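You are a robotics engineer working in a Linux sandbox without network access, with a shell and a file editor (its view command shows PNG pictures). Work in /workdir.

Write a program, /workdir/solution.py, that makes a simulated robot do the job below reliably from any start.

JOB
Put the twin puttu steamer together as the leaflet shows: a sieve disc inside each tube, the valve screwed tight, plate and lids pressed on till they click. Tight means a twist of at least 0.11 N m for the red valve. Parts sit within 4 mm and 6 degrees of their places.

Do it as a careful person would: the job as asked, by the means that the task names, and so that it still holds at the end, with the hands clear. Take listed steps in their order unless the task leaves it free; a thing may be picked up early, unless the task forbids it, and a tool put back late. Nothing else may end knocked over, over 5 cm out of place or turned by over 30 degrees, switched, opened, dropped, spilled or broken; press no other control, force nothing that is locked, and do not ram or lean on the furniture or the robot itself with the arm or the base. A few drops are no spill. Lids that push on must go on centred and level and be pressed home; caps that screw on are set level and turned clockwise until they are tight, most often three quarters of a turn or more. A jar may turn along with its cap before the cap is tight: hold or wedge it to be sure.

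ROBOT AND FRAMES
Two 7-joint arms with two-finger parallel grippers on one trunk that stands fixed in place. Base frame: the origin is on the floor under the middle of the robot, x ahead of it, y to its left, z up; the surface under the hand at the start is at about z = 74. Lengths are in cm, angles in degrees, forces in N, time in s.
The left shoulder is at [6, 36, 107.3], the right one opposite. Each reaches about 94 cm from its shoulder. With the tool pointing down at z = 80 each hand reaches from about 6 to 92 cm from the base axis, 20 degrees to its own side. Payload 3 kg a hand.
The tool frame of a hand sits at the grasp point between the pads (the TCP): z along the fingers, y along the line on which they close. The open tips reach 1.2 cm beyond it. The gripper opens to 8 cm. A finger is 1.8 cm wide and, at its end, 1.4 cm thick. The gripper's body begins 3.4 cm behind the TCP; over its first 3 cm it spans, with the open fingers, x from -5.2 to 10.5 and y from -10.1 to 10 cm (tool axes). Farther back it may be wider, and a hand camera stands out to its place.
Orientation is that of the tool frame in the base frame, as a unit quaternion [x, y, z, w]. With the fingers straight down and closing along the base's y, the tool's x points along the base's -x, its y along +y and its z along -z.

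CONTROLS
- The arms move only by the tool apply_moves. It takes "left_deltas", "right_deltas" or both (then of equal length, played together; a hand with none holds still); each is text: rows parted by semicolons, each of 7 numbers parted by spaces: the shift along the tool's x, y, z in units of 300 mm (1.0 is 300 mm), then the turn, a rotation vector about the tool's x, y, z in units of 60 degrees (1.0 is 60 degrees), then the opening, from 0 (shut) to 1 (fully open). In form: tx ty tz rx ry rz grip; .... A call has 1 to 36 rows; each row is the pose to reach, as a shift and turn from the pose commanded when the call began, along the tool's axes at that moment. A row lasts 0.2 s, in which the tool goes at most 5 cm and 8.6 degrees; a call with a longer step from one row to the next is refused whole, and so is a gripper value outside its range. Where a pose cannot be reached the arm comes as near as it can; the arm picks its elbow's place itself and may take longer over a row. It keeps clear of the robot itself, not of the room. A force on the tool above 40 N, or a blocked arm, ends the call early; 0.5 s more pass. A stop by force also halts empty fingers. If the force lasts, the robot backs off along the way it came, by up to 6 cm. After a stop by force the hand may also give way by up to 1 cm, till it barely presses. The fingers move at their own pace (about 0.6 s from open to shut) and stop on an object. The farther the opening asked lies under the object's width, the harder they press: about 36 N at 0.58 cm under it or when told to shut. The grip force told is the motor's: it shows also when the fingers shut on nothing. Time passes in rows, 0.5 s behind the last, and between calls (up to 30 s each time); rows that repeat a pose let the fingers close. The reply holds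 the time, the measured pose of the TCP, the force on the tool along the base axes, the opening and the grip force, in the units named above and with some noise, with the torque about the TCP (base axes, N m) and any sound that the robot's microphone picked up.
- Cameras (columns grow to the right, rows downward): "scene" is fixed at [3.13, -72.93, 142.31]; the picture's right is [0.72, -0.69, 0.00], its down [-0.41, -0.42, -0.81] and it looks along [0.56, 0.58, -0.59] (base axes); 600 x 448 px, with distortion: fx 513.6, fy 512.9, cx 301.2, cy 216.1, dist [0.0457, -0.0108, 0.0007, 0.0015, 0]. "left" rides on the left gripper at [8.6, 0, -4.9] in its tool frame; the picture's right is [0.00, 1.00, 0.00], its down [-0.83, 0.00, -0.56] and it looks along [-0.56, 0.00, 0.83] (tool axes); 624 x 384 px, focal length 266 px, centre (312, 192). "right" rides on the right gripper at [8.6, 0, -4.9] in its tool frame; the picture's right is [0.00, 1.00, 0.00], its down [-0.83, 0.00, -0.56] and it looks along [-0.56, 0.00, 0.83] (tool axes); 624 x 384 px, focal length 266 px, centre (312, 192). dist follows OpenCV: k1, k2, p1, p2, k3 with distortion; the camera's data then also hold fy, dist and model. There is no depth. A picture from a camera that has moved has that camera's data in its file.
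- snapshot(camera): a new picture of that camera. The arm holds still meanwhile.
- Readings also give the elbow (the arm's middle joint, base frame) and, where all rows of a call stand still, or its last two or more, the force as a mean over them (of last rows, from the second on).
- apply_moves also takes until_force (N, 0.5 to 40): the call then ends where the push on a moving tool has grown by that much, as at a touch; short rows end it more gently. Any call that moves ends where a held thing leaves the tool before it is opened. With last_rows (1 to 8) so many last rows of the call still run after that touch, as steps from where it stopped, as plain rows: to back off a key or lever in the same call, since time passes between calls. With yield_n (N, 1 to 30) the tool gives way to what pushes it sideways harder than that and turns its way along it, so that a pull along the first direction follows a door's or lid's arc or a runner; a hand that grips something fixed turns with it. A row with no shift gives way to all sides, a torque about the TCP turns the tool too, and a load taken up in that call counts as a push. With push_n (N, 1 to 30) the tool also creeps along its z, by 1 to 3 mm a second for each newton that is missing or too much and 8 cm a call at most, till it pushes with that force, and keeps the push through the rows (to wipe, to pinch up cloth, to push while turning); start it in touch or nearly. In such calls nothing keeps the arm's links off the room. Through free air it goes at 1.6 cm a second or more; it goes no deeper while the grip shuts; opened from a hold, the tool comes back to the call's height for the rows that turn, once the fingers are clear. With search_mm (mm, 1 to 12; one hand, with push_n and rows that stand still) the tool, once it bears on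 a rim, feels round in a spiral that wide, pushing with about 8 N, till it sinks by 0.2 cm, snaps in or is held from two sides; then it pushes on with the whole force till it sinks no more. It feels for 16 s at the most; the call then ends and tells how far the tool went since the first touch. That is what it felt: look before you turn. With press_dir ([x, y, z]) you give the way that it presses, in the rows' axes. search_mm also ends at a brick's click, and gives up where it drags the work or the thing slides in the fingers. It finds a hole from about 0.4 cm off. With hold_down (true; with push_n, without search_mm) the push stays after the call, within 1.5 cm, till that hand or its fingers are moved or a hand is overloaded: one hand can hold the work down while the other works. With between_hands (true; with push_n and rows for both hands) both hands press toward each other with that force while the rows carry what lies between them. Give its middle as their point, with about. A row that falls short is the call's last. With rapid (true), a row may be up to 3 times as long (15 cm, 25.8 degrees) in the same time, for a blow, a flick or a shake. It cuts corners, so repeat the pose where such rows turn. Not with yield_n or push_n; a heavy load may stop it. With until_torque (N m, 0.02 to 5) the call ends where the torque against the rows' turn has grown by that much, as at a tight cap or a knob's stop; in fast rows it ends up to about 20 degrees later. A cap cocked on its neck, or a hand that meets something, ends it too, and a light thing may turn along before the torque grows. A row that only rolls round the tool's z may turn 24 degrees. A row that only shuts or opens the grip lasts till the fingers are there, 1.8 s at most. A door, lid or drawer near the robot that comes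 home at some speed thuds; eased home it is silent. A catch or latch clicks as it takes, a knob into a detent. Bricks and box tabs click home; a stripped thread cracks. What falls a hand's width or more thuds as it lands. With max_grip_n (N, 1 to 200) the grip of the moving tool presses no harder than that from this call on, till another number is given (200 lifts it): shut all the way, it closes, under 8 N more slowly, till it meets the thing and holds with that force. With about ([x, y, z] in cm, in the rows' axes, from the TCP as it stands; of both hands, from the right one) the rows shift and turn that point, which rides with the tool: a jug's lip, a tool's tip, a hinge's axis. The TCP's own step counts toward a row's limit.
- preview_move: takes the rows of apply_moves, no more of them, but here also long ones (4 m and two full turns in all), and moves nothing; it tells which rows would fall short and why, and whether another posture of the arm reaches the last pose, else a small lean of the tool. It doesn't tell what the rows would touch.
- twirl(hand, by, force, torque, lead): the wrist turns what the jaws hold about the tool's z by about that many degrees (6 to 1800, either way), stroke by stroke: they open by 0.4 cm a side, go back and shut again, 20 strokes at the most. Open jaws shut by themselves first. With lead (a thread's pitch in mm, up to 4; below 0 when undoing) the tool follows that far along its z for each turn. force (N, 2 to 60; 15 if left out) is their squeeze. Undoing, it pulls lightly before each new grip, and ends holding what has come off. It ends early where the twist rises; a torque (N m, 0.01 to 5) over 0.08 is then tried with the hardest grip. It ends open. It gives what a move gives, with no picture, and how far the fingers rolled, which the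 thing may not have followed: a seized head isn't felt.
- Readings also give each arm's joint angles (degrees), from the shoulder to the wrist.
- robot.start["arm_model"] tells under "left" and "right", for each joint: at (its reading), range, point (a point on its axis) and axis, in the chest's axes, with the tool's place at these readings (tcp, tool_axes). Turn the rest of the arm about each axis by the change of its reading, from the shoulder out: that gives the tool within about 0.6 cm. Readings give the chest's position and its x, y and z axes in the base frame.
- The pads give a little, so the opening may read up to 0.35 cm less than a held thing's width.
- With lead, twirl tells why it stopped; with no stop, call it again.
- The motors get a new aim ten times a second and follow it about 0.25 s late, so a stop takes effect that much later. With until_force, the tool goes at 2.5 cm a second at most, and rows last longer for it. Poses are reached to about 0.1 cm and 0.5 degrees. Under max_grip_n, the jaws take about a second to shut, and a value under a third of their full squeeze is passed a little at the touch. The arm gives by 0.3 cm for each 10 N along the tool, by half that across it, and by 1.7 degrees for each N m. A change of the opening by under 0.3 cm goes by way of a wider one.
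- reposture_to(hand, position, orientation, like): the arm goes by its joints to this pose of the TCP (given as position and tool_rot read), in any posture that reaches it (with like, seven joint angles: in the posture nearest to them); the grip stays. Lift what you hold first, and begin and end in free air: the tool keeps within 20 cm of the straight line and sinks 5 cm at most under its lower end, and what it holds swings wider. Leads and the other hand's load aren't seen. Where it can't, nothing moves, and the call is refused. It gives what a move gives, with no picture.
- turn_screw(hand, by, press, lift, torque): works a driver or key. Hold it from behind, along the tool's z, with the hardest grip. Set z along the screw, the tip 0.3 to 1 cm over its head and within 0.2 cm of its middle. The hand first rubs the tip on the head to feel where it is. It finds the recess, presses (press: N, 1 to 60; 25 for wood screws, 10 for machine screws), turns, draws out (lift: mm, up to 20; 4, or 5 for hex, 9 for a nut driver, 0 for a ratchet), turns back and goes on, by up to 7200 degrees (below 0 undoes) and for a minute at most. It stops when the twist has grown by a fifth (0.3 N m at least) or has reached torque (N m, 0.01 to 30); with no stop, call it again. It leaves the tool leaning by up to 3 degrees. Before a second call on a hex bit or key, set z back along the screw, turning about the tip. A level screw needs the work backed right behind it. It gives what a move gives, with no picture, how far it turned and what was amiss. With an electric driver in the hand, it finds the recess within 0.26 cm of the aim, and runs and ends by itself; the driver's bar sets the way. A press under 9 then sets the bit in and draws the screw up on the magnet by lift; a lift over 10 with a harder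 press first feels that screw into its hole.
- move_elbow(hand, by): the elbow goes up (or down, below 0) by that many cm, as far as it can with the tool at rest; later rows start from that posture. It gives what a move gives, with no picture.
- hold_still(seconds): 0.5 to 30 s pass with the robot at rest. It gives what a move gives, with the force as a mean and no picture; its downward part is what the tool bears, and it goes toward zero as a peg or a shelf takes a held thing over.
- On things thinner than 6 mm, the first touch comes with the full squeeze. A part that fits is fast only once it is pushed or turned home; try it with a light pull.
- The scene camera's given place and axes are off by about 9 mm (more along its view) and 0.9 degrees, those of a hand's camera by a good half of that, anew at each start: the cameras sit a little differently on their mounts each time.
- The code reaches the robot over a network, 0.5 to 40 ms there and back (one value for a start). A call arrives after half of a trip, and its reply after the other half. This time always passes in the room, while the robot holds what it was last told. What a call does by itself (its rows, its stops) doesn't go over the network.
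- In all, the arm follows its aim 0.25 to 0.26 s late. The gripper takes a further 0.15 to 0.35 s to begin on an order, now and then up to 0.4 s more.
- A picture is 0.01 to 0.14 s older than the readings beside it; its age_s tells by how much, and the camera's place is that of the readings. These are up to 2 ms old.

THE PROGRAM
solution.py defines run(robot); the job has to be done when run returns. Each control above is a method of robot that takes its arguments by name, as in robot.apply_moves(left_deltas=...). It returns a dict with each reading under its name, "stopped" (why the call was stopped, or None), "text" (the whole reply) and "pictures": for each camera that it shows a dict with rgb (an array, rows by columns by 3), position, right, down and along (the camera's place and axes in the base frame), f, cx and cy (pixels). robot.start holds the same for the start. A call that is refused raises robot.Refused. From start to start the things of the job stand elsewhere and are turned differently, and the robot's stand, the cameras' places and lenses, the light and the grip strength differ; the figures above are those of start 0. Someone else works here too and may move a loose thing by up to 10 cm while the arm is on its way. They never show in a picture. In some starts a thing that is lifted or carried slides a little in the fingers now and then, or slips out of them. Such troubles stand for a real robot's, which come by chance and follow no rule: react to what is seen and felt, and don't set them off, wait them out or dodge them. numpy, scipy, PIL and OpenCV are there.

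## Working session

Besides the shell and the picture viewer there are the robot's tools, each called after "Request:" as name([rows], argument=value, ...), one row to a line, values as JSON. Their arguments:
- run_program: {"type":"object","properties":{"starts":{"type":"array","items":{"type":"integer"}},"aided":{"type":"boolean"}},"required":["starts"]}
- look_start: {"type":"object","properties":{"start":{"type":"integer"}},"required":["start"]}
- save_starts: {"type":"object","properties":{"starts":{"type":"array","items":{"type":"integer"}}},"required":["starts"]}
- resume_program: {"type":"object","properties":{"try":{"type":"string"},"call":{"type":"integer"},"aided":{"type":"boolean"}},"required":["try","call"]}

Start 0 reads:
time: 0.0
left_position: [58.45, 34.14, 112.18]
left_tool_rot: [0.0, 1.0, 0.0, 0.0]
left_contact_force: [-0.1, 0.4, 0.4]
left_torque: [0.02, -0.04, 0.03]
left_gripper_width: 7.99
left_gripper_force: 0.0
left_joint angles: [2.4, -5.9, -0.4, 117.8, 0.0, 68.1, 2.0]
left_elbow: [10.95, 35.77, 139.74]
right_position: [61.48, -19.49, 108.34]
right_tool_rot: [0.0, 1.0, 0.0, 0.0]
right_contact_force: [-0.2, 0.4, -0.1]
right_torque: [0.0, 0.01, 0.01]
right_gripper_width: 8.0
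right_gripper_force: 0.0
right_joint angles: [11.6, 4.8, 5.1, 110.7, -0.5, 64.5, 16.9]
right_elbow: [16.37, -32.88, 137.64]
chest position: [-0.01, 0.01, 107.31]
chest axes: [[1.0, -0.0002, 0.0], [0.0002, 1.0, 0.0], [0.0, 0.0, 1.0]]
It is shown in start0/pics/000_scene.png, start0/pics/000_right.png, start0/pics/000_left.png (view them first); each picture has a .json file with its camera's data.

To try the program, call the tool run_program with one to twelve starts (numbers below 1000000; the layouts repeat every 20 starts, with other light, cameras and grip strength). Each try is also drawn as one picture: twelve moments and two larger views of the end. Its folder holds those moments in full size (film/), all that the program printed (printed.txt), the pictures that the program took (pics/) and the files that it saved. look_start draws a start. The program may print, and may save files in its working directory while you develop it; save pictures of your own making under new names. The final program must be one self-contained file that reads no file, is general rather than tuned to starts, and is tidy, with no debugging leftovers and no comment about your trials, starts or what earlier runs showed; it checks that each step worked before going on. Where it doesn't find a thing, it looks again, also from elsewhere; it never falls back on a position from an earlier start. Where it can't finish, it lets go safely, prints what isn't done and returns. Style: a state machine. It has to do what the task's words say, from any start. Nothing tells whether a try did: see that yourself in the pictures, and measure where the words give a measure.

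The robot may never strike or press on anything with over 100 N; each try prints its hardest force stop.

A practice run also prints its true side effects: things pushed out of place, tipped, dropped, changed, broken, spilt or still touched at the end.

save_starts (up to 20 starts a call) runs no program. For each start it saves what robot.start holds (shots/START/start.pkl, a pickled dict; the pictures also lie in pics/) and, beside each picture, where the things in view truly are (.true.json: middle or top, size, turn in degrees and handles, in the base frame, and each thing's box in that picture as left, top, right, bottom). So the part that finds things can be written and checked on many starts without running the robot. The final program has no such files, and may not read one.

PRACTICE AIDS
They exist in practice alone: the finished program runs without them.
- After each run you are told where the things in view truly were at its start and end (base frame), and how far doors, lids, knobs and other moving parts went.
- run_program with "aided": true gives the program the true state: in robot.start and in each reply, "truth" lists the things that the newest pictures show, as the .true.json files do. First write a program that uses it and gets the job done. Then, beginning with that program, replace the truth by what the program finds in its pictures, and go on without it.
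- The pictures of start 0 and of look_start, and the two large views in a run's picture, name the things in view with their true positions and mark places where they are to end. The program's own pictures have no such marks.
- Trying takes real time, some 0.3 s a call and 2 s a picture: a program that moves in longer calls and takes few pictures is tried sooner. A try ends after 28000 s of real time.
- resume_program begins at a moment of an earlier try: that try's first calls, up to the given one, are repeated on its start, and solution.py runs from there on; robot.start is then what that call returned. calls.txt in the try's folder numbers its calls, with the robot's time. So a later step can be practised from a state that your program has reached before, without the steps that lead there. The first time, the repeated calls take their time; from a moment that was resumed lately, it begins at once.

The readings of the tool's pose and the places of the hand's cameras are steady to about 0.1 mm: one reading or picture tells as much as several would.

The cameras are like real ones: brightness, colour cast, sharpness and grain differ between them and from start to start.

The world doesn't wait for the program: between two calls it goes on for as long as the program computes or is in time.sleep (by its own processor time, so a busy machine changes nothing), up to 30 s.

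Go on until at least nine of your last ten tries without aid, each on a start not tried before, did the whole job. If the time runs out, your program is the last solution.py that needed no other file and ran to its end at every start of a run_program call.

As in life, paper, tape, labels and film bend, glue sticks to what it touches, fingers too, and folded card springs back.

```bash
cd /workdir; ls -laR . | head -50; cat start0/pics/*.json; nproc; free -g; python3 --version
```

```text
.:
total 16
drwxr-xr-x  4 agent agent 4096 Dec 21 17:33 .
drwxr-xr-x 22 root  root  4096 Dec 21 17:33 ..
drwxr-xr-x  2 agent agent 4096 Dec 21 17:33 pics
drwxr-xr-x  3 agent agent 4096 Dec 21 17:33 start0

./pics:
total 8
drwxr-xr-x 2 agent agent 4096 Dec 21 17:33 .
drwxr-xr-x 4 agent agent 4096 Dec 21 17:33 ..

./start0:
total 12
drwxr-xr-x 3 agent agent 4096 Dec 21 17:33 .
drwxr-xr-x 4 agent agent 4096 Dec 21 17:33 ..
drwxr-xr-x 2 agent agent 4096 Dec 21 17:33 pics

./start0/pics:
total 988
drwxr-xr-x 2 agent agent   4096 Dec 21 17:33 .
drwxr-xr-x 3 agent agent   4096 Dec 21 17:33 ..
-rw-r--r-- 1 agent agent    193 Jan  1  1970 000_left.json
-rw-r--r-- 1 agent agent 289052 Jan  1  1970 000_left.png
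-rw-r--r-- 1 agent agent    194 Jan  1  1970 000_right.json
-rw-r--r-- 1 agent agent 315596 Jan  1  1970 000_right.png
-rw-r--r-- 1 agent agent    273 Jan  1  1970 000_scene.json
-rw-r--r-- 1 agent agent 379970 Jan  1  1970 000_scene.png
{"position": [49.81, 34.11, 117.03], "right": [0.0008, 1.0, 0.0007], "down": [0.8272, -0.0011, 0.5619], "along": [0.5619, 0.0002, -0.8272], "f": 266.2, "cx": 312.0, "cy": 192.0, "age_s": 0.048}{"position": [52.88, -19.49, 113.26], "right": [0.0008, 1.0, 0.0008], "down": [0.8271, -0.0011, 0.5619], "along": [0.5619, 0.0002, -0.8271], "f": 266.2, "cx": 312.0, "cy": 192.0, "age_s": 0.033}{"position": [3.13, -72.93, 142.31], "right": [0.7203, -0.6937, 0.0], "down": [-0.4065, -0.4221, -0.8103], "along": [0.5621, 0.5837, -0.586], "f": 513.6, "cx": 301.2, "cy": 216.1, "fy": 512.9, "dist": [0.0457, -0.0108, 0.0007, 0.0015, 0], "model": "radial", "age_s": 0.035}2
               total        used        free      shared  buff/cache   available
Mem:               3           0           3           0           0           3
Swap:              0           0           0
Python 3.13.15
```

View /workdir/start0/pics/000_scene.png

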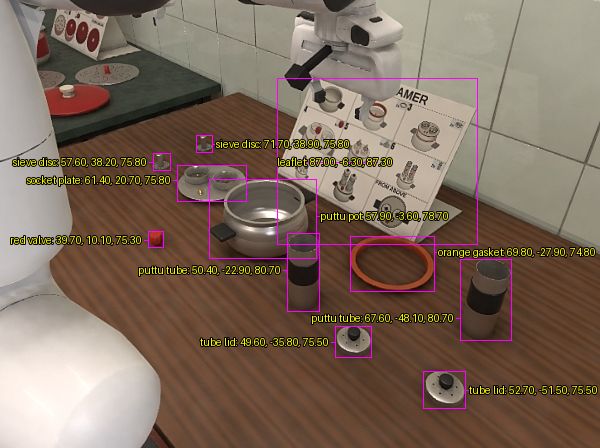

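View /workdir/start0/pics/000_right.png

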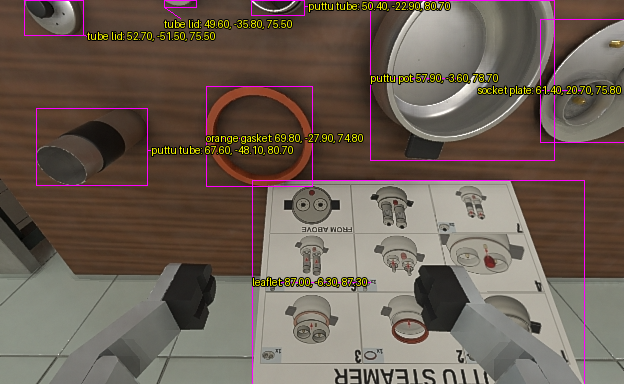

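View /workdir/start0/pics/000_left.png

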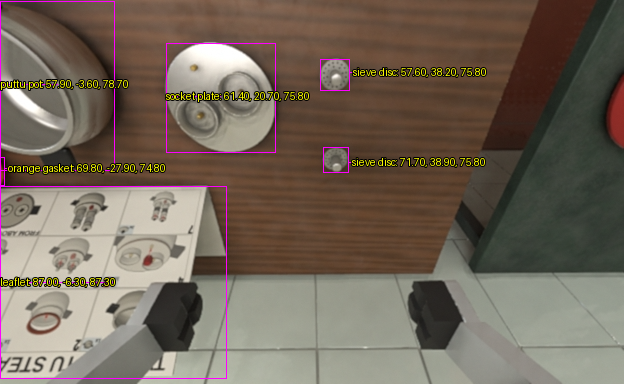

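Request:
save_starts(starts=[0,1,2,3,4,5,6,7,8,9,10,11,12,13,14,15,16,17,18,19])

```text
shots/0: start.pkl, pics/000_scene.true.json, pics/000_right.true.json, pics/000_left.true.json
shots/1: start.pkl, pics/000_scene.true.json, pics/000_right.true.json, pics/000_left.true.json
shots/2: start.pkl, pics/000_scene.true.json, pics/000_right.true.json, pics/000_left.true.json
shots/3: start.pkl, pics/000_scene.true.json, pics/000_right.true.json, pics/000_left.true.json
shots/4: start.pkl, pics/000_scene.true.json, pics/000_right.true.json, pics/000_left.true.json
shots/5: start.pkl, pics/000_scene.true.json, pics/000_right.true.json, pics/000_left.true.json
shots/6: start.pkl, pics/000_scene.true.json, pics/000_right.true.json, pics/000_left.true.json
shots/7: start.pkl, pics/000_scene.true.json, pics/000_right.true.json, pics/000_left.true.json
shots/8: start.pkl, pics/000_scene.true.json, pics/000_right.true.json, pics/000_left.true.json
shots/9: start.pkl, pics/000_scene.true.json, pics/000_right.true.json, pics/000_left.true.json
shots/10: start.pkl, pics/000_scene.true.json, pics/000_right.true.json, pics/000_left.true.json
shots/11: start.pkl, pics/000_scene.true.json, pics/000_right.true.json, pics/000_left.true.json
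shots/12: start.pkl, pics/000_scene.true.json, pics/000_right.true.json, pics/000_left.true.json
shots/13: start.pkl, pics/000_scene.true.json, pics/000_right.true.json, pics/000_left.true.json
shots/14: start.pkl, pics/000_scene.true.json, pics/000_right.true.json, pics/000_left.true.json
shots/15: start.pkl, pics/000_scene.true.json, pics/000_right.true.json, pics/000_left.true.json
shots/16: start.pkl, pics/000_scene.true.json, pics/000_right.true.json, pics/000_left.true.json
shots/17: start.pkl, pics/000_scene.true.json, pics/000_right.true.json, pics/000_left.true.json
shots/18: start.pkl, pics/000_scene.true.json, pics/000_right.true.json, pics/000_left.true.json
shots/19: start.pkl, pics/000_scene.true.json, pics/000_right.true.json, pics/000_left.true.json
```

```bash
cd /workdir; ls -R shots/0; cat shots/0/pics/000_scene.true.json; echo; python3 -c "
import pickle
d=pickle.load(open('shots/0/start.pkl','rb'))
for k,v in d.items():
    if k=='pictures':
        for c,p in v.items(): print(c,{a:(b if a!='rgb' else b.shape) for a,b in p.items()})
    else: print(k,v)
"; pip list 2>/dev/null
```

```text
shots/0:
pics
start.pkl

shots/0/pics:
000_left.json
000_left.png
000_left.true.json
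000_right.json
000_right.png
000_right.true.json
000_scene.json
000_scene.png
000_scene.true.json
{"time_s": 0.0, "things": [{"name": "puttu pot", "centre": [57.9, -3.6, 78.7], "size": [24.4, 18.0, 9.5], "yaw": 176.0, "tilt": 0, "foot_top_z": [74.0, 83.5], "box": [209, 179, 316, 258]}, {"name": "orange gasket", "centre": [69.8, -27.9, 74.8], "size": [16.4, 16.4, 1.5], "yaw": -90.0, "tilt": 0, "foot_top_z": [74.0, 75.5], "box": [350, 236, 434, 291]}, {"name": "sieve disc", "centre": [71.7, 38.9, 75.8], "size": [4.4, 4.4, 3.6], "yaw": -94.0, "tilt": 0, "foot_top_z": [74.0, 77.6], "box": [196, 135, 212, 152]}, {"name": "puttu tube", "centre": [50.4, -22.9, 80.7], "size": [5.5, 5.5, 13.5], "yaw": -106.0, "tilt": 0, "foot_top_z": [74.0, 87.5], "box": [287, 233, 319, 311]}, {"name": "sieve disc", "centre": [57.6, 38.2, 75.8], "size": [4.4, 4.4, 3.6], "yaw": 147.0, "tilt": 0, "foot_top_z": [74.0, 77.6], "box": [153, 153, 170, 170]}, {"name": "puttu tube", "centre": [67.6, -48.1, 80.7], "size": [5.5, 5.5, 13.5], "yaw": -107.0, "tilt": 0, "foot_top_z": [74.0, 87.5], "box": [460, 259, 511, 340]}, {"name": "socket plate", "centre": [61.4, 20.7, 75.8], "size": [16.4, 16.4, 3.6], "yaw": -63.0, "tilt": 0, "foot_top_z": [74.0, 77.6], "box": [177, 165, 246, 201]}, {"name": "red valve", "centre": [39.7, 10.1, 75.3], "size": [2.6, 2.6, 2.6], "yaw": 168.0, "tilt": 0, "foot_top_z": [74.0, 76.6], "box": [148, 231, 163, 247]}, {"name": "tube lid", "centre": [49.6, -35.8, 75.5], "size": [6.0, 6.0, 3.1], "yaw": 179.0, "tilt": 0, "foot_top_z": [74.0, 77.1], "box": [335, 326, 371, 357]}, {"name": "tube lid", "centre": [52.7, -51.5, 75.5], "size": [6.0, 6.0, 3.1], "yaw": 128.0, "tilt": 0, "foot_top_z": [74.0, 77.1], "box": [423, 371, 465, 408]}, {"name": "leaflet", "centre": [87.0, -6.3, 87.3], "size":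 [42.0, 19.3, 26.5], "yaw": -90.0, "tilt": 0, "foot_top_z": [74.0, 100.5], "box": [277, 78, 477, 244]}]}
stopped None
text time: 0.0
left_position: [58.45, 34.14, 112.18]
left_tool_rot: [0.0, 1.0, 0.0, 0.0]
left_contact_force: [-0.1, 0.4, 0.4]
left_torque: [0.02, -0.04, 0.03]
left_gripper_width: 7.99
left_gripper_force: 0.0
left_joint angles: [2.4, -5.9, -0.4, 117.8, 0.0, 68.1, 2.0]
left_elbow: [10.95, 35.77, 139.74]
right_position: [61.48, -19.49, 108.34]
right_tool_rot: [0.0, 1.0, 0.0, 0.0]
right_contact_force: [-0.2, 0.4, -0.1]
right_torque: [0.0, 0.01, 0.01]
right_gripper_width: 8.0
right_gripper_force: 0.0
right_joint angles: [11.6, 4.8, 5.1, 110.7, -0.5, 64.5, 16.9]
right_elbow: [16.37, -32.88, 137.64]
chest position: [-0.01, 0.01, 107.31]
chest axes: [[1.0, -0.0002, 0.0], [0.0002, 1.0, 0.0], [0.0, 0.0, 1.0]]
time 0.0
left_position [58.45, 34.14, 112.18]
left_tool_rot [0.0, 1.0, 0.0, 0.0]
left_contact_force [-0.1, 0.4, 0.4]
left_torque [0.02, -0.04, 0.03]
left_gripper_width 7.99
left_gripper_force 0.0
left_joint angles [2.4, -5.9, -0.4, 117.8, 0.0, 68.1, 2.0]
left_elbow [10.95, 35.77, 139.74]
right_position [61.48, -19.49, 108.34]
right_tool_rot [0.0, 1.0, 0.0, 0.0]
right_contact_force [-0.2, 0.4, -0.1]
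right_torque [0.0, 0.01, 0.01]
right_gripper_width 8.0
right_gripper_force 0.0
right_joint angles [11.6, 4.8, 5.1, 110.7, -0.5, 64.5, 16.9]
right_elbow [16.37, -32.88, 137.64]
chest position [-0.01, 0.01, 107.31]
chest axes [[1.0, -0.0002, 0.0], [0.0002, 1.0, 0.0], [0.0, 0.0, 1.0]]
scene {'position': array([  3.13, -72.93, 142.31]), 'right': array([ 0.7203, -0.6937,  0.    ]), 'down': array([-0.4065, -0.4221, -0.8103]), 'along': array([ 0.5621,  0.5837, -0.586 ]), 'f': 513.6, 'cx': 301.2, 'cy': 216.1, 'fy': 512.9, 'dist': array([ 0.0457, -0.0108,  0.0007,  0.0015,  0.    ]), 'model': 'radial', 'age_s': 0.035, 'rgb': (448, 600, 3)}
right {'position': array([ 52.88, -19.49, 113.26]), 'right': array([8.e-04, 1.e+00, 8.e-04]), 'down': array([ 0.8271, -0.0011,  0.5619]), 'along': array([ 5.619e-01,  2.000e-04, -8.271e-01]), 'f': 266.2, 'cx': 312.0, 'cy': 192.0, 'age_s': 0.033, 'rgb': (384, 624, 3)}
left {'position': array([ 49.81,  34.11, 117.03]), 'right': array([8.e-04, 1.e+00, 7.e-04]), 'down': array([ 0.8272, -0.0011,  0.5619]), 'along': array([ 5.619e-01,  2.000e-04, -8.272e-01]), 'f': 266.2, 'cx': 312.0, 'cy': 192.0, 'age_s': 0.048, 'rgb': (384, 624, 3)}
arm_model {'left': {'at': [2.41, -5.89, -0.38, 117.82, -0.04, 68.06, 2.04], 'range': [[-164.0, 164.0], [-99.0, 99.0], [-164.0, 164.0], [6.0, 174.0], [-164.0, 164.0], [-33.0, 179.0], [-209.0, 119.0]], 'point': [[6.0, 36.0, 0.0], [6.0, 36.0, 0.0], [2.76, 36.14, 31.43], [10.96, 35.85, 32.28], [49.64, 34.47, 25.59], [49.64, 34.47, 25.59], [58.44, 34.15, 14.89]], 'axis': [[0.0, 0.0, -1.0], [0.0421, 0.9991, 0.0], [0.1025, -0.0043, -0.9947], [0.0355, 0.9994, -0.0007], [-0.927, 0.0332, 0.3735], [0.0358, 0.9994, 0.0], [-0.0001, 0.0, 1.0]], 'slides': [False, False, False, False, False, False, False], 'tcp': [58.44, 34.15, 4.89],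 'tool_axes': [[-1.0, 0.0002, -0.0001], [0.0002, 1.0, 0.0], [0.0001, 0.0, -1.0]]}, 'right': {'at': [11.61, 4.81, 5.11, 110.69, -0.47, 64.51, 16.92], 'range': [[-164.0, 164.0], [-99.0, 99.0], [-164.0, 164.0], [6.0, 174.0], [-164.0, 164.0], [-33.0, 179.0], [-209.0, 119.0]], 'point': [[6.0, -36.0, 0.0], [6.0, -36.0, 0.0], [8.6, -35.47, 31.49], [16.47, -33.1, 30.8], [53.05, -22.05, 21.73], [53.05, -22.05, 21.73], [61.47, -19.49, 11.03]], 'axis': [[0.0, 0.0, 1.0], [-0.2012, 0.9795, 0.0], [0.0821, 0.0169, 0.9965], [-0.2874, 0.9578, 0.0075], [0.8637, 0.2625, -0.4302], [-0.2908, 0.9568, 0.0], [0.0, 0.0, -1.0]], 'slides': [False, False, False, False, False, False, False], 'tcp': [61.47, -19.49, 1.03], 'tool_axes': [[-1.0, 0.0002, 0.0], [0.0002, 1.0, 0.0], [0.0, 0.0, -1.0]]}}
```

```bash
cd /workdir; python3 -c "
import json,pickle
for s in range(20):
    d=pickle.load(open(f'shots/{s}/start.pkl','rb'))
    th={}
    allt=[]
    for c in ['scene','left','right']:
        for t in json.load(open(f'shots/{s}/pics/000_{c}.true.json'))['things']:
            k=(t['name'],tuple(t['centre']))
            th.setdefault(k,[t,[]])[1].append(c[0])
    print('---',s,d['left_position'],d['right_position'],d['chest position'],d['scene' ] if 0 else d['pictures']['scene']['position'])
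    for k,(t,c) in sorted(th.items()):
        print('  ',t['name'],t['centre'],t['size'],t['yaw'],t['tilt'],t['foot_top_z'],''.join(c), [k for k in t if k not in ('name','centre','size','yaw','tilt','foot_top_z','box')])
"
```

```text
--- 0 [58.45, 34.14, 112.18] [61.48, -19.49, 108.34] [-0.01, 0.01, 107.31] [  3.13 -72.93 142.31]
   leaflet [87.0, -6.3, 87.3] [42.0, 19.3, 26.5] -90.0 0 [74.0, 100.5] slr []
   orange gasket [69.8, -27.9, 74.8] [16.4, 16.4, 1.5] -90.0 0 [74.0, 75.5] slr []
   puttu pot [57.9, -3.6, 78.7] [24.4, 18.0, 9.5] 176.0 0 [74.0, 83.5] slr []
   puttu tube [50.4, -22.9, 80.7] [5.5, 5.5, 13.5] -106.0 0 [74.0, 87.5] slr []
   puttu tube [67.6, -48.1, 80.7] [5.5, 5.5, 13.5] -107.0 0 [74.0, 87.5] slr []
   red valve [39.7, 10.1, 75.3] [2.6, 2.6, 2.6] 168.0 0 [74.0, 76.6] slr []
   sieve disc [57.6, 38.2, 75.8] [4.4, 4.4, 3.6] 147.0 0 [74.0, 77.6] slr []
   sieve disc [71.7, 38.9, 75.8] [4.4, 4.4, 3.6] -94.0 0 [74.0, 77.6] slr []
   socket plate [61.4, 20.7, 75.8] [16.4, 16.4, 3.6] -63.0 0 [74.0, 77.6] slr []
   tube lid [49.6, -35.8, 75.5] [6.0, 6.0, 3.1] 179.0 0 [74.0, 77.1] slr []
   tube lid [52.7, -51.5, 75.5] [6.0, 6.0, 3.1] 128.0 0 [74.0, 77.1] slr []
--- 1 [57.14, 20.83, 104.13] [59.98, -26.92, 110.19] [0.01, 0.01, 107.31] [ 28.59 -15.13 187.85]
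   leaflet [91.5, -11.3, 87.3] [42.0, 19.3, 26.5] -90.0 0 [74.0, 100.5] slr []
   orange gasket [58.3, -33.8, 74.7] [16.4, 16.4, 1.5] 0.0 0 [74.0, 75.5] slr []
   puttu pot [65.8, -4.5, 78.7] [24.4, 18.0, 9.5] -175.0 0 [74.0, 83.5] slr []
   puttu tube [43.1, -56.3, 80.7] [5.5, 5.5, 13.5] 91.0 0 [74.0, 87.5] slr []
   puttu tube [55.2, -48.2, 80.7] [5.5, 5.5, 13.5] 12.0 0 [74.0, 87.5] slr []
   red valve [69.6, 8.9, 75.3] [2.6, 2.6, 2.6] 6.0 0 [74.0, 76.6] slr []
   sieve disc [30.0, 14.0, 75.8] [4.4, 4.4, 3.6] 142.0 0 [74.0, 77.6] slr []
   sieve disc [55.7, 24.5, 75.8] [4.4, 4.4, 3.6] -150.0 0 [74.0, 77.6] slr []
   socket plate [38.6, -4.6, 75.8] [16.4, 16.4, 3.6] 90.0 0 [74.0, 77.6] slr []
   tube lid [34.3, -26.4, 75.5] [6.0, 6.0, 3.1] -142.0 0 [74.0, 77.1] slr []
   tube lid [63.5, -54.4, 75.5] [6.0, 6.0, 3.1] 79.0 0 [74.0, 77.1] slr []
--- 2 [57.05, 27.0, 111.57] [52.7, -30.6, 104.72] [-0.01, 0.02, 107.29] [ 19.36 -40.65 214.89]
   orange gasket [73.8, -25.2, 74.8] [16.4, 16.4, 1.5] -90.0 0 [74.0, 75.5] slr []
   puttu pot [43.1, -10.2, 78.7] [24.4, 18.0, 9.5] 36.0 0 [74.0, 83.5] slr []
   puttu tube [63.5, 3.7, 80.7] [5.5, 5.5, 13.5] -98.0 0 [74.0, 87.5] slr []
   puttu tube [68.1, -46.0, 80.7] [5.5, 5.5, 13.5] 38.0 0 [74.0, 87.5] slr []
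   red valve [82.2, 31.7, 75.3] [2.6, 2.6, 2.6] 55.0 0 [74.0, 76.6] slr []
   sieve disc [62.1, 38.0, 75.8] [4.4, 4.4, 3.6] -80.0 0 [74.0, 77.6] slr []
   sieve disc [76.5, -11.3, 75.8] [4.4, 4.4, 3.6] 127.0 0 [74.0, 77.6] slr []
   socket plate [64.6, 20.4, 75.8] [16.4, 16.4, 3.6] 88.0 0 [74.0, 77.6] slr []
   tube lid [42.4, -38.9, 75.5] [6.0, 6.0, 3.1] -56.0 0 [74.0, 77.1] slr []
   tube lid [53.1, -32.6, 75.5] [6.0, 6.0, 3.1] -6.0 0 [74.0, 77.1] slr []
--- 3 [46.04, 32.59, 104.78] [54.67, -4.77, 112.34] [0.0, 0.01, 107.29] [ 43.65 -71.57 147.61]
   orange gasket [79.1, -14.1, 74.8] [16.4, 16.4, 1.5] -89.0 0 [74.0, 75.5] slr []
   puttu pot [69.5, 12.5, 78.7] [24.4, 18.0, 9.5] 79.0 0 [74.0, 83.5] slr []
   puttu tube [64.4, -17.4, 80.7] [5.5, 5.5, 13.5] -47.0 0 [74.0, 87.5] slr []
   puttu tube [76.5, -28.0, 80.7] [5.5, 5.5, 13.5] -107.0 0 [74.0, 87.5] slr []
   red valve [68.4, 33.0, 75.3] [2.6, 2.6, 2.6] -109.0 0 [74.0, 76.6] slr []
   sieve disc [51.2, 20.7, 75.8] [4.4, 4.4, 3.6] 106.0 0 [74.0, 77.6] slr []
   sieve disc [83.5, 43.8, 75.8] [4.4, 4.4, 3.6] -113.0 0 [74.0, 77.6] slr []
   socket plate [53.3, 38.6, 75.8] [16.4, 16.4, 3.6] -170.0 0 [74.0, 77.6] slr []
   tube lid [51.2, -23.9, 75.5] [6.0, 6.0, 3.1] -74.0 0 [74.0, 77.1] slr []
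   tube lid [52.0, -33.8, 75.5] [6.0, 6.0, 3.1] 138.0 0 [74.0, 77.1] slr []
--- 4 [51.59, 29.89, 109.41] [54.14, -16.47, 108.27] [-0.03, -0.01, 107.31] [ 32.86 -11.58 186.31]
   orange gasket [73.4, -24.5, 74.8] [16.4, 16.4, 1.5] -86.0 0 [74.0, 75.5] slr []
   puttu pot [63.8, -0.3, 78.7] [24.4, 18.0, 9.5] 178.0 0 [74.0, 83.5] slr []
   puttu tube [40.9, -3.5, 80.7] [5.5, 5.5, 13.5] -5.0 0 [74.0, 87.5] slr []
   puttu tube [58.4, -23.4, 80.7] [5.5, 5.5, 13.5] -180.0 0 [74.0, 87.5] slr []
   red valve [54.3, 38.7, 75.3] [2.6, 2.6, 2.6] -62.0 0 [74.0, 76.6] slr []
   sieve disc [42.4, 5.7, 75.8] [4.4, 4.4, 3.6] 69.0 0 [74.0, 77.6] slr []
   sieve disc [83.0, 25.1, 75.8] [4.4, 4.4, 3.6] -160.0 0 [74.0, 77.6] slr []
   socket plate [60.6, 23.1, 75.8] [16.4, 16.4, 3.6] 163.0 0 [74.0, 77.6] slr []
   tube lid [52.9, -39.0, 75.5] [6.0, 6.0, 3.1] 160.0 0 [74.0, 77.1] slr []
   tube lid [69.8, -40.2, 75.5] [6.0, 6.0, 3.1] 132.0 0 [74.0, 77.1] slr []
--- 5 [61.29, 13.29, 101.51] [54.58, -37.01, 102.4] [0.01, -0.0, 107.32] [ 34.54 -14.9  182.99]
   orange gasket [82.7, -26.2, 74.8] [16.4, 16.4, 1.5] -89.0 0 [74.0, 75.5] slr []
   puttu pot [61.8, -13.2, 78.7] [24.4, 18.0, 9.5] 87.0 0 [74.0, 83.5] slr []
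   puttu tube [51.7, -46.2, 80.7] [5.5, 5.5, 13.5] -33.0 0 [74.0, 87.5] slr []
   puttu tube [86.1, -46.3, 80.7] [5.5, 5.5, 13.5] -93.0 0 [74.0, 87.5] slr []
   red valve [76.6, 21.7, 75.3] [2.6, 2.6, 2.6] 38.0 0 [74.0, 76.6] slr []
   sieve disc [77.0, -10.0, 75.8] [4.4, 4.4, 3.6] 13.0 0 [74.0, 77.6] slr []
   sieve disc [82.9, 13.5, 75.8] [4.4, 4.4, 3.6] 163.0 0 [74.0, 77.6] slr []
   socket plate [49.4, 10.9, 75.8] [16.4, 16.4, 3.6] -87.0 0 [74.0, 77.6] slr []
   tube lid [42.3, -27.2, 75.5] [6.0, 6.0, 3.1] 1.0 0 [74.0, 77.1] slr []
   tube lid [68.8, -31.1, 75.5] [6.0, 6.0, 3.1] -4.0 0 [74.0, 77.1] slr []
--- 6 [62.32, 17.06, 101.5] [60.82, -26.87, 109.91] [-0.0, 0.01, 107.29] [ 19.08  69.68 112.56]
   orange gasket [77.4, -33.4, 74.8] [16.4, 16.4, 1.5] -88.0 0 [74.0, 75.5] slr []
   puttu pot [69.2, -7.4, 78.7] [24.4, 18.0, 9.5] -98.0 0 [74.0, 83.5] slr []
   puttu tube [53.0, -17.9, 80.7] [5.5, 5.5, 13.5] -154.0 0 [74.0, 87.5] slr []
   puttu tube [77.2, -49.1, 80.7] [5.5, 5.5, 13.5] -89.0 0 [74.0, 87.5] slr []
   red valve [64.6, 10.6, 75.3] [2.6, 2.6, 2.6] 46.0 0 [74.0, 76.6] slr []
   sieve disc [65.8, 23.0, 75.8] [4.4, 4.4, 3.6] -34.0 0 [74.0, 77.6] slr []
   sieve disc [74.0, 11.0, 75.8] [4.4, 4.4, 3.6] -91.0 0 [74.0, 77.6] slr []
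   socket plate [45.9, 4.9, 75.8] [16.4, 16.4, 3.6] -119.0 0 [74.0, 77.6] slr []
   tube lid [35.8, -37.7, 75.5] [6.0, 6.0, 3.1] 74.0 0 [74.0, 77.1] slr []
   tube lid [60.8, -28.2, 75.5] [6.0, 6.0, 3.1] 78.0 0 [74.0, 77.1] slr []
--- 7 [57.74, 38.47, 103.81] [52.2, -13.07, 105.71] [0.0, -0.0, 107.32] [ 16.07 -16.39 211.86]
   orange gasket [73.6, -21.4, 74.8] [16.4, 16.4, 1.5] -87.0 0 [74.0, 75.5] slr []
   puttu pot [53.6, 2.6, 78.7] [24.4, 18.0, 9.5] -17.0 0 [74.0, 83.5] slr []
   puttu tube [57.8, -31.3, 80.7] [5.5, 5.5, 13.5] 107.0 0 [74.0, 87.5] slr []
   puttu tube [71.7, -35.1, 80.7] [5.5, 5.5, 13.5] -72.0 0 [74.0, 87.5] slr []
   red valve [47.5, 18.5, 75.3] [2.6, 2.6, 2.6] -105.0 0 [74.0, 76.6] slr []
   sieve disc [71.1, 30.0, 75.8] [4.4, 4.4, 3.6] -27.0 0 [74.0, 77.6] slr []
   sieve disc [72.4, 1.9, 75.8] [4.4, 4.4, 3.6] -138.0 0 [74.0, 77.6] slr []
   socket plate [85.8, 37.1, 75.8] [16.4, 16.4, 3.6] -16.0 0 [74.0, 77.6] slr []
   tube lid [47.1, -37.7, 75.5] [6.0, 6.0, 3.1] 113.0 0 [74.0, 77.1] slr []
   tube lid [50.8, -16.6, 75.5] [6.0, 6.0, 3.1] 11.0 0 [74.0, 77.1] slr []
--- 8 [57.55, 21.6, 105.19] [58.02, -30.43, 106.76] [0.0, 0.0, 107.31] [ 40.39 -25.45 186.46]
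   orange gasket [80.0, -28.7, 74.8] [16.4, 16.4, 1.5] -89.0 0 [74.0, 75.5] slr []
   puttu pot [60.8, -6.7, 78.7] [24.4, 18.0, 9.5] -16.0 0 [74.0, 83.5] slr []
   puttu tube [46.4, -27.1, 80.7] [5.5, 5.5, 13.5] -12.0 0 [74.0, 87.5] slr []
   puttu tube [65.2, -27.1, 80.7] [5.5, 5.5, 13.5] -132.0 0 [74.0, 87.5] slr []
   red valve [49.8, 27.3, 75.3] [2.6, 2.6, 2.6] 146.0 0 [74.0, 76.6] slr []
   sieve disc [76.9, 15.2, 75.8] [4.4, 4.4, 3.6] -64.0 0 [74.0, 77.6] slr []
   sieve disc [79.7, 25.6, 75.8] [4.4, 4.4, 3.6] 63.0 0 [74.0, 77.6] slr []
   socket plate [62.0, 15.0, 75.8] [16.4, 16.4, 3.6] -90.0 0 [74.0, 77.6] slr []
   tube lid [62.6, -59.8, 75.5] [6.0, 6.0, 3.1] 158.0 0 [74.0, 77.1] slr []
   tube lid [71.6, -44.0, 75.5] [6.0, 6.0, 3.1] -65.0 0 [74.0, 77.1] slr []
--- 9 [57.85, 33.8, 104.42] [59.62, -18.64, 106.34] [0.01, 0.01, 107.3] [ 31.88 -16.97 186.1 ]
   leaflet [87.6, -11.2, 87.3] [42.0, 19.3, 26.5] -83.0 0 [74.0, 100.5] slr []
   orange gasket [73.0, -34.7, 74.8] [16.4, 16.4, 1.5] -83.0 0 [74.0, 75.5] slr []
   puttu pot [60.6, -3.9, 78.7] [24.4, 18.0, 9.5] 178.0 0 [74.0, 83.5] slr []
   puttu tube [40.2, -4.2, 80.7] [5.5, 5.5, 13.5] 129.0 0 [74.0, 87.5] slr []
   puttu tube [46.5, -21.0, 80.7] [5.5, 5.5, 13.5] -134.0 0 [74.0, 87.5] slr []
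   red valve [50.7, 35.8, 75.3] [2.6, 2.6, 2.6] 98.0 0 [74.0, 76.6] slr []
   sieve disc [73.5, 38.8, 75.8] [4.4, 4.4, 3.6] 158.0 0 [74.0, 77.6] slr []
   sieve disc [82.0, 17.5, 75.8] [4.4, 4.4, 3.6] 6.0 0 [74.0, 77.6] slr []
   socket plate [50.4, 18.2, 75.8] [16.4, 16.4, 3.6] -109.0 0 [74.0, 77.6] slr []
   tube lid [51.0, -48.2, 75.5] [6.0, 6.0, 3.1] -171.0 0 [74.0, 77.1] slr []
--- 10 [55.59, 22.48, 107.84] [61.01, -14.39, 104.26] [-0.01, -0.01, 107.3] [ 34.31  14.22 181.5 ]
   leaflet [92.2, -4.0, 87.3] [42.0, 19.3, 26.5] -91.0 0 [74.0, 100.5] slr []
   orange gasket [74.5, -25.2, 74.8] [16.4, 16.4, 1.5] -91.0 0 [74.0, 75.5] slr []
   puttu pot [59.8, 0.2, 78.7] [24.4, 18.0, 9.5] -90.0 0 [74.0, 83.5] slr []
   puttu tube [34.7, -12.7, 80.7] [5.5, 5.5, 13.5] -173.0 0 [74.0, 87.5] slr []
   puttu tube [55.9, -18.7, 80.7] [5.5, 5.5, 13.5] 114.0 0 [74.0, 87.5] slr []
   red valve [35.3, 37.3, 75.3] [2.6, 2.6, 2.6] 86.0 0 [74.0, 76.6] slr []
   sieve disc [74.5, 8.7, 75.8] [4.4, 4.4, 3.6] -107.0 0 [74.0, 77.6] slr []
   sieve disc [84.2, 23.1, 75.8] [4.4, 4.4, 3.6] -20.0 0 [74.0, 77.6] slr []
   socket plate [53.3, 27.5, 75.8] [16.4, 16.4, 3.6] -5.0 0 [74.0, 77.6] slr []
   tube lid [37.4, -28.7, 75.5] [6.0, 6.0, 3.1] -23.0 0 [74.0, 77.1] slr []
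   tube lid [49.4, -32.9, 75.5] [6.0, 6.0, 3.1] 168.0 0 [74.0, 77.1] slr []
--- 11 [55.1, 27.83, 103.64] [56.06, -17.39, 102.06] [-0.01, -0.02, 107.31] [   3.06 -138.95  177.8 ]
   orange gasket [75.1, -23.9, 74.7] [16.4, 16.4, 1.5] 6.0 0 [74.0, 75.5] slr []
   puttu pot [55.7, 7.7, 78.7] [24.4, 18.0, 9.5] -175.0 0 [74.0, 83.5] slr []
   puttu tube [53.3, -21.4, 80.7] [5.5, 5.5, 13.5] -30.0 0 [74.0, 87.5] slr []
   puttu tube [63.9, -7.9, 80.7] [5.5, 5.5, 13.5] -94.0 0 [74.0, 87.5] slr []
   red valve [72.2, 23.5, 75.3] [2.6, 2.6, 2.6] -60.0 0 [74.0, 76.6] slr []
   sieve disc [81.2, 3.3, 75.8] [4.4, 4.4, 3.6] -9.0 0 [74.0, 77.6] slr []
   sieve disc [82.9, 21.6, 75.8] [4.4, 4.4, 3.6] -94.0 0 [74.0, 77.6] slr []
   socket plate [67.8, 45.2, 75.8] [16.4, 16.4, 3.6] 44.0 0 [74.0, 77.6] slr []
   tube lid [60.1, -43.2, 75.5] [6.0, 6.0, 3.1] -78.0 0 [74.0, 77.1] slr []
   tube lid [77.6, -42.3, 75.5] [6.0, 6.0, 3.1] -22.0 0 [74.0, 77.1] slr []
--- 12 [46.32, 25.92, 104.25] [65.98, -22.43, 101.45] [0.01, -0.01, 107.31] [ 24.52  19.9  185.45]
   leaflet [94.0, -12.2, 87.3] [42.0, 19.3, 26.5] -84.0 0 [74.0, 100.5] slr []
   orange gasket [79.1, -35.5, 74.8] [16.4, 16.4, 1.5] -84.0 0 [74.0, 75.5] slr []
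   puttu pot [69.6, -3.6, 78.7] [24.4, 18.0, 9.5] 92.0 0 [74.0, 83.5] slr []
   puttu tube [42.5, -23.6, 80.7] [5.5, 5.5, 13.5] -4.0 0 [74.0, 87.5] slr []
   puttu tube [53.2, -8.1, 80.7] [5.5, 5.5, 13.5] -106.0 0 [74.0, 87.5] slr []
   red valve [63.7, 32.3, 75.3] [2.6, 2.6, 2.6] 134.0 0 [74.0, 76.6] slr []
   sieve disc [44.3, 8.9, 75.8] [4.4, 4.4, 3.6] -116.0 0 [74.0, 77.6] slr []
   sieve disc [81.0, 22.9, 75.8] [4.4, 4.4, 3.6] -125.0 0 [74.0, 77.6] slr []
   socket plate [64.5, 19.4, 75.8] [16.4, 16.4, 3.6] -87.0 0 [74.0, 77.6] slr []
   tube lid [47.7, -37.7, 75.5] [6.0, 6.0, 3.1] -106.0 0 [74.0, 77.1] slr []
   tube lid [63.6, -30.7, 75.5] [6.0, 6.0, 3.1] -165.0 0 [74.0, 77.1] slr []
--- 13 [60.13, 31.69, 111.81] [62.64, -19.49, 107.12] [-0.01, 0.0, 107.31] [ 27.42   3.61 191.16]
   leaflet [88.4, 0.1, 87.3] [42.0, 19.3, 26.5] -92.0 0 [74.0, 100.5] slr []
   orange gasket [66.8, -33.0, 74.7] [16.4, 16.4, 1.5] 75.0 0 [74.0, 75.5] slr []
   puttu pot [64.8, -1.8, 78.7] [24.4, 18.0, 9.5] -94.0 0 [74.0, 83.5] slr []
   puttu tube [43.4, -2.2, 80.7] [5.5, 5.5, 13.5] -89.0 0 [74.0, 87.5] slr []
   puttu tube [63.2, -57.4, 80.7] [5.5, 5.5, 13.5] -150.0 0 [74.0, 87.5] slr []
   red valve [43.5, 4.6, 75.3] [2.6, 2.6, 2.6] 51.0 0 [74.0, 76.6] slr []
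   sieve disc [49.8, 18.9, 75.8] [4.4, 4.4, 3.6] -176.0 0 [74.0, 77.6] slr []
   sieve disc [67.8, 17.9, 75.8] [4.4, 4.4, 3.6] 111.0 0 [74.0, 77.6] slr []
   socket plate [53.9, 34.7, 75.8] [16.4, 16.4, 3.6] -47.0 0 [74.0, 77.6] slr []
   tube lid [41.2, -42.2, 75.5] [6.0, 6.0, 3.1] 64.0 0 [74.0, 77.1] slr []
   tube lid [42.8, -24.5, 75.5] [6.0, 6.0, 3.1] -114.0 0 [74.0, 77.1] slr []
--- 14 [57.46, 29.09, 101.83] [49.03, -19.91, 104.32] [-0.02, -0.0, 107.31] [ 23.79 -25.12 189.24]
   orange gasket [70.3, -22.7, 74.8] [16.4, 16.4, 1.5] -95.0 0 [74.0, 75.5] slr []
   puttu pot [53.4, 10.4, 78.7] [24.4, 18.0, 9.5] 167.0 0 [74.0, 83.5] slr []
   puttu tube [52.8, -12.3, 80.7] [5.5, 5.5, 13.5] -103.0 0 [74.0, 87.5] slr []
   puttu tube [76.4, -49.6, 80.7] [5.5, 5.5, 13.5] -38.0 0 [74.0, 87.5] slr []
   red valve [68.8, 28.6, 75.3] [2.6, 2.6, 2.6] 168.0 0 [74.0, 76.6] slr []
   sieve disc [58.5, 34.4, 75.8] [4.4, 4.4, 3.6] -58.0 0 [74.0, 77.6] slr []
   sieve disc [68.5, -7.5, 75.8] [4.4, 4.4, 3.6] -122.0 0 [74.0, 77.6] slr []
   socket plate [45.1, 34.3, 75.8] [16.4, 16.4, 3.6] 93.0 0 [74.0, 77.6] slr []
   tube lid [46.6, -48.3, 75.5] [6.0, 6.0, 3.1] -155.0 0 [74.0, 77.1] slr []
   tube lid [62.1, -40.3, 75.5] [6.0, 6.0, 3.1] 88.0 0 [74.0, 77.1] slr []
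--- 15 [46.39, 26.87, 104.27] [40.83, -4.26, 107.65] [-0.01, 0.0, 107.29] [ 38.1  -54.28 172.33]
   orange gasket [72.4, -31.3, 74.8] [16.4, 16.4, 1.5] -81.0 0 [74.0, 75.5] slr []
   puttu pot [60.0, 0.0, 78.7] [24.4, 18.0, 9.5] -90.0 0 [74.0, 83.5] slr []
   puttu tube [38.7, -11.8, 80.7] [5.5, 5.5, 13.5] -123.0 0 [74.0, 87.5] slr []
   puttu tube [39.5, 4.5, 80.7] [5.5, 5.5, 13.5] 164.0 0 [74.0, 87.5] slr []
   red valve [68.5, 19.7, 75.3] [2.6, 2.6, 2.6] -87.0 0 [74.0, 76.6] slr []
   sieve disc [55.1, 39.4, 75.8] [4.4, 4.4, 3.6] 140.0 0 [74.0, 77.6] slr []
   sieve disc [78.0, 33.4, 75.8] [4.4, 4.4, 3.6] 37.0 0 [74.0, 77.6] slr []
   socket plate [49.4, 22.4, 75.8] [16.4, 16.4, 3.6] -88.0 0 [74.0, 77.6] slr []
   tube lid [53.8, -40.7, 75.5] [6.0, 6.0, 3.1] -51.0 0 [74.0, 77.1] slr []
   tube lid [55.5, -22.8, 75.5] [6.0, 6.0, 3.1] 10.0 0 [74.0, 77.1] slr []
--- 16 [54.34, 26.27, 107.7] [62.95, -26.34, 110.47] [0.01, 0.0, 107.3] [ 22.1   -0.66 189.62]
   leaflet [90.6, -5.8, 87.3] [42.0, 19.3, 26.5] -90.0 0 [74.0, 100.5] slr []
   orange gasket [73.1, -27.2, 74.8] [16.4, 16.4, 1.5] -90.0 0 [74.0, 75.5] slr []
   puttu pot [64.1, -6.1, 78.7] [24.4, 18.0, 9.5] 0.0 0 [74.0, 83.5] slr []
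   puttu tube [37.9, 1.7, 80.7] [5.5, 5.5, 13.5] 17.0 0 [74.0, 87.5] slr []
   puttu tube [54.9, -23.9, 80.7] [5.5, 5.5, 13.5] -152.0 0 [74.0, 87.5] slr []
   red valve [71.3, 31.6, 75.3] [2.6, 2.6, 2.6] 136.0 0 [74.0, 76.6] slr []
   sieve disc [36.0, 38.9, 75.8] [4.4, 4.4, 3.6] -174.0 0 [74.0, 77.6] slr []
   sieve disc [71.1, 16.1, 75.8] [4.4, 4.4, 3.6] 117.0 0 [74.0, 77.6] slr []
   socket plate [51.4, 17.9, 75.8] [16.4, 16.4, 3.6] 21.0 0 [74.0, 77.6] slr []
   tube lid [44.6, -31.7, 75.5] [6.0, 6.0, 3.1] -180.0 0 [74.0, 77.1] slr []
   tube lid [58.5, -33.4, 75.5] [6.0, 6.0, 3.1] 4.0 0 [74.0, 77.1] slr []
--- 17 [57.22, 21.69, 108.24] [48.07, -30.56, 112.17] [0.0, -0.01, 107.28] [ 20.02 -40.64 213.25]
   orange gasket [75.0, -23.5, 74.8] [16.4, 16.4, 1.5] -86.0 0 [74.0, 75.5] slr []
   puttu pot [45.3, -5.8, 78.7] [24.4, 18.0, 9.5] 79.0 0 [74.0, 83.5] slr []
   puttu tube [50.2, -27.7, 80.7] [5.5, 5.5, 13.5] -146.0 0 [74.0, 87.5] slr []
   puttu tube [72.8, 0.7, 80.7] [5.5, 5.5, 13.5] -62.0 0 [74.0, 87.5] slr []
   red valve [71.7, 30.8, 75.3] [2.6, 2.6, 2.6] -73.0 0 [74.0, 76.6] slr []
   sieve disc [63.1, -9.6, 75.8] [4.4, 4.4, 3.6] -72.0 0 [74.0, 77.6] slr []
   sieve disc [70.6, 16.7, 75.8] [4.4, 4.4, 3.6] 81.0 0 [74.0, 77.6] slr []
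   socket plate [39.2, 19.8, 75.8] [16.4, 16.4, 3.6] 84.0 0 [74.0, 77.6] slr []
   tube lid [54.0, -43.8, 75.5] [6.0, 6.0, 3.1] -104.0 0 [74.0, 77.1] slr []
   tube lid [68.7, -39.2, 75.5] [6.0, 6.0, 3.1] 178.0 0 [74.0, 77.1] slr []
--- 18 [63.21, 25.12, 103.53] [46.11, -27.37, 112.01] [0.0, 0.01, 107.29] [ 29.03  14.15 181.49]
   leaflet [92.6, -1.9, 87.3] [42.0, 19.3, 26.5] -90.0 0 [74.0, 100.5] slr []
   orange gasket [69.3, -30.8, 74.7] [16.4, 16.4, 1.5] -175.0 0 [74.0, 75.5] slr []
   puttu pot [43.7, -5.0, 78.7] [24.4, 18.0, 9.5] 142.0 0 [74.0, 83.5] slr []
   puttu tube [48.4, -31.2, 80.7] [5.5, 5.5, 13.5] 162.0 0 [74.0, 87.5] slr []
   puttu tube [65.5, -11.0, 80.7] [5.5, 5.5, 13.5] -44.0 0 [74.0, 87.5] slr []
   red valve [62.4, 35.7, 75.3] [2.6, 2.6, 2.6] -14.0 0 [74.0, 76.6] slr []
   sieve disc [40.8, 15.6, 75.8] [4.4, 4.4, 3.6] 33.0 0 [74.0, 77.6] slr []
   sieve disc [69.9, 3.5, 75.8] [4.4, 4.4, 3.6] 123.0 0 [74.0, 77.6] slr []
   socket plate [57.0, 20.0, 75.8] [16.4, 16.4, 3.6] -90.0 0 [74.0, 77.6] slr []
   tube lid [42.3, -42.2, 75.5] [6.0, 6.0, 3.1] 14.0 0 [74.0, 77.1] slr []
   tube lid [52.4, -45.0, 75.5] [6.0, 6.0, 3.1] -147.0 0 [74.0, 77.1] slr []
--- 19 [54.4, 42.2, 103.15] [52.02, -2.42, 106.77] [0.01, -0.0, 107.31] [ 36.09  13.72 194.11]
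   orange gasket [86.8, -23.7, 74.7] [16.4, 16.4, 1.5] 161.0 0 [74.0, 75.5] slr []
   puttu pot [53.5, 9.4, 78.7] [24.4, 18.0, 9.5] -135.0 0 [74.0, 83.5] slr []
   puttu tube [53.2, -32.1, 80.7] [5.5, 5.5, 13.5] -14.0 0 [74.0, 87.5] slr []
   puttu tube [75.6, 0.5, 80.7] [5.5, 5.5, 13.5] 73.0 0 [74.0, 87.5] slr []
   red valve [68.7, 34.3, 75.3] [2.6, 2.6, 2.6] 51.0 0 [74.0, 76.6] slr []
   sieve disc [62.9, 55.6, 75.8] [4.4, 4.4, 3.6] -88.0 0 [74.0, 77.6] slr []
   sieve disc [77.2, 25.2, 75.8] [4.4, 4.4, 3.6] 90.0 0 [74.0, 77.6] slr []
   socket plate [56.4, 35.4, 75.8] [16.4, 16.4, 3.6] -86.0 0 [74.0, 77.6] slr []
   tube lid [52.0, -16.9, 75.5] [6.0, 6.0, 3.1] -3.0 0 [74.0, 77.1] slr []
   tube lid [69.2, -26.0, 75.5] [6.0, 6.0, 3.1] 176.0 0 [74.0, 77.1] slr []
```

```bash
cd /workdir; mkdir -p view; python3 -c "
import pickle,numpy as np
from PIL import Image
for g in range(4):
    ims=[]
    for s in range(g*6,min(20,g*6+6)):
        d=pickle.load(open(f'shots/{s}/start.pkl','rb'))
        ims.append(d['pictures']['scene']['rgb'])
    while len(ims)<6: ims.append(ims[0]*0)
    Image.fromarray(np.vstack([np.hstack(ims[:3]),np.hstack(ims[3:])])).save(f'view/scenes{g}.png')
"
```

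```text
(no output)
```

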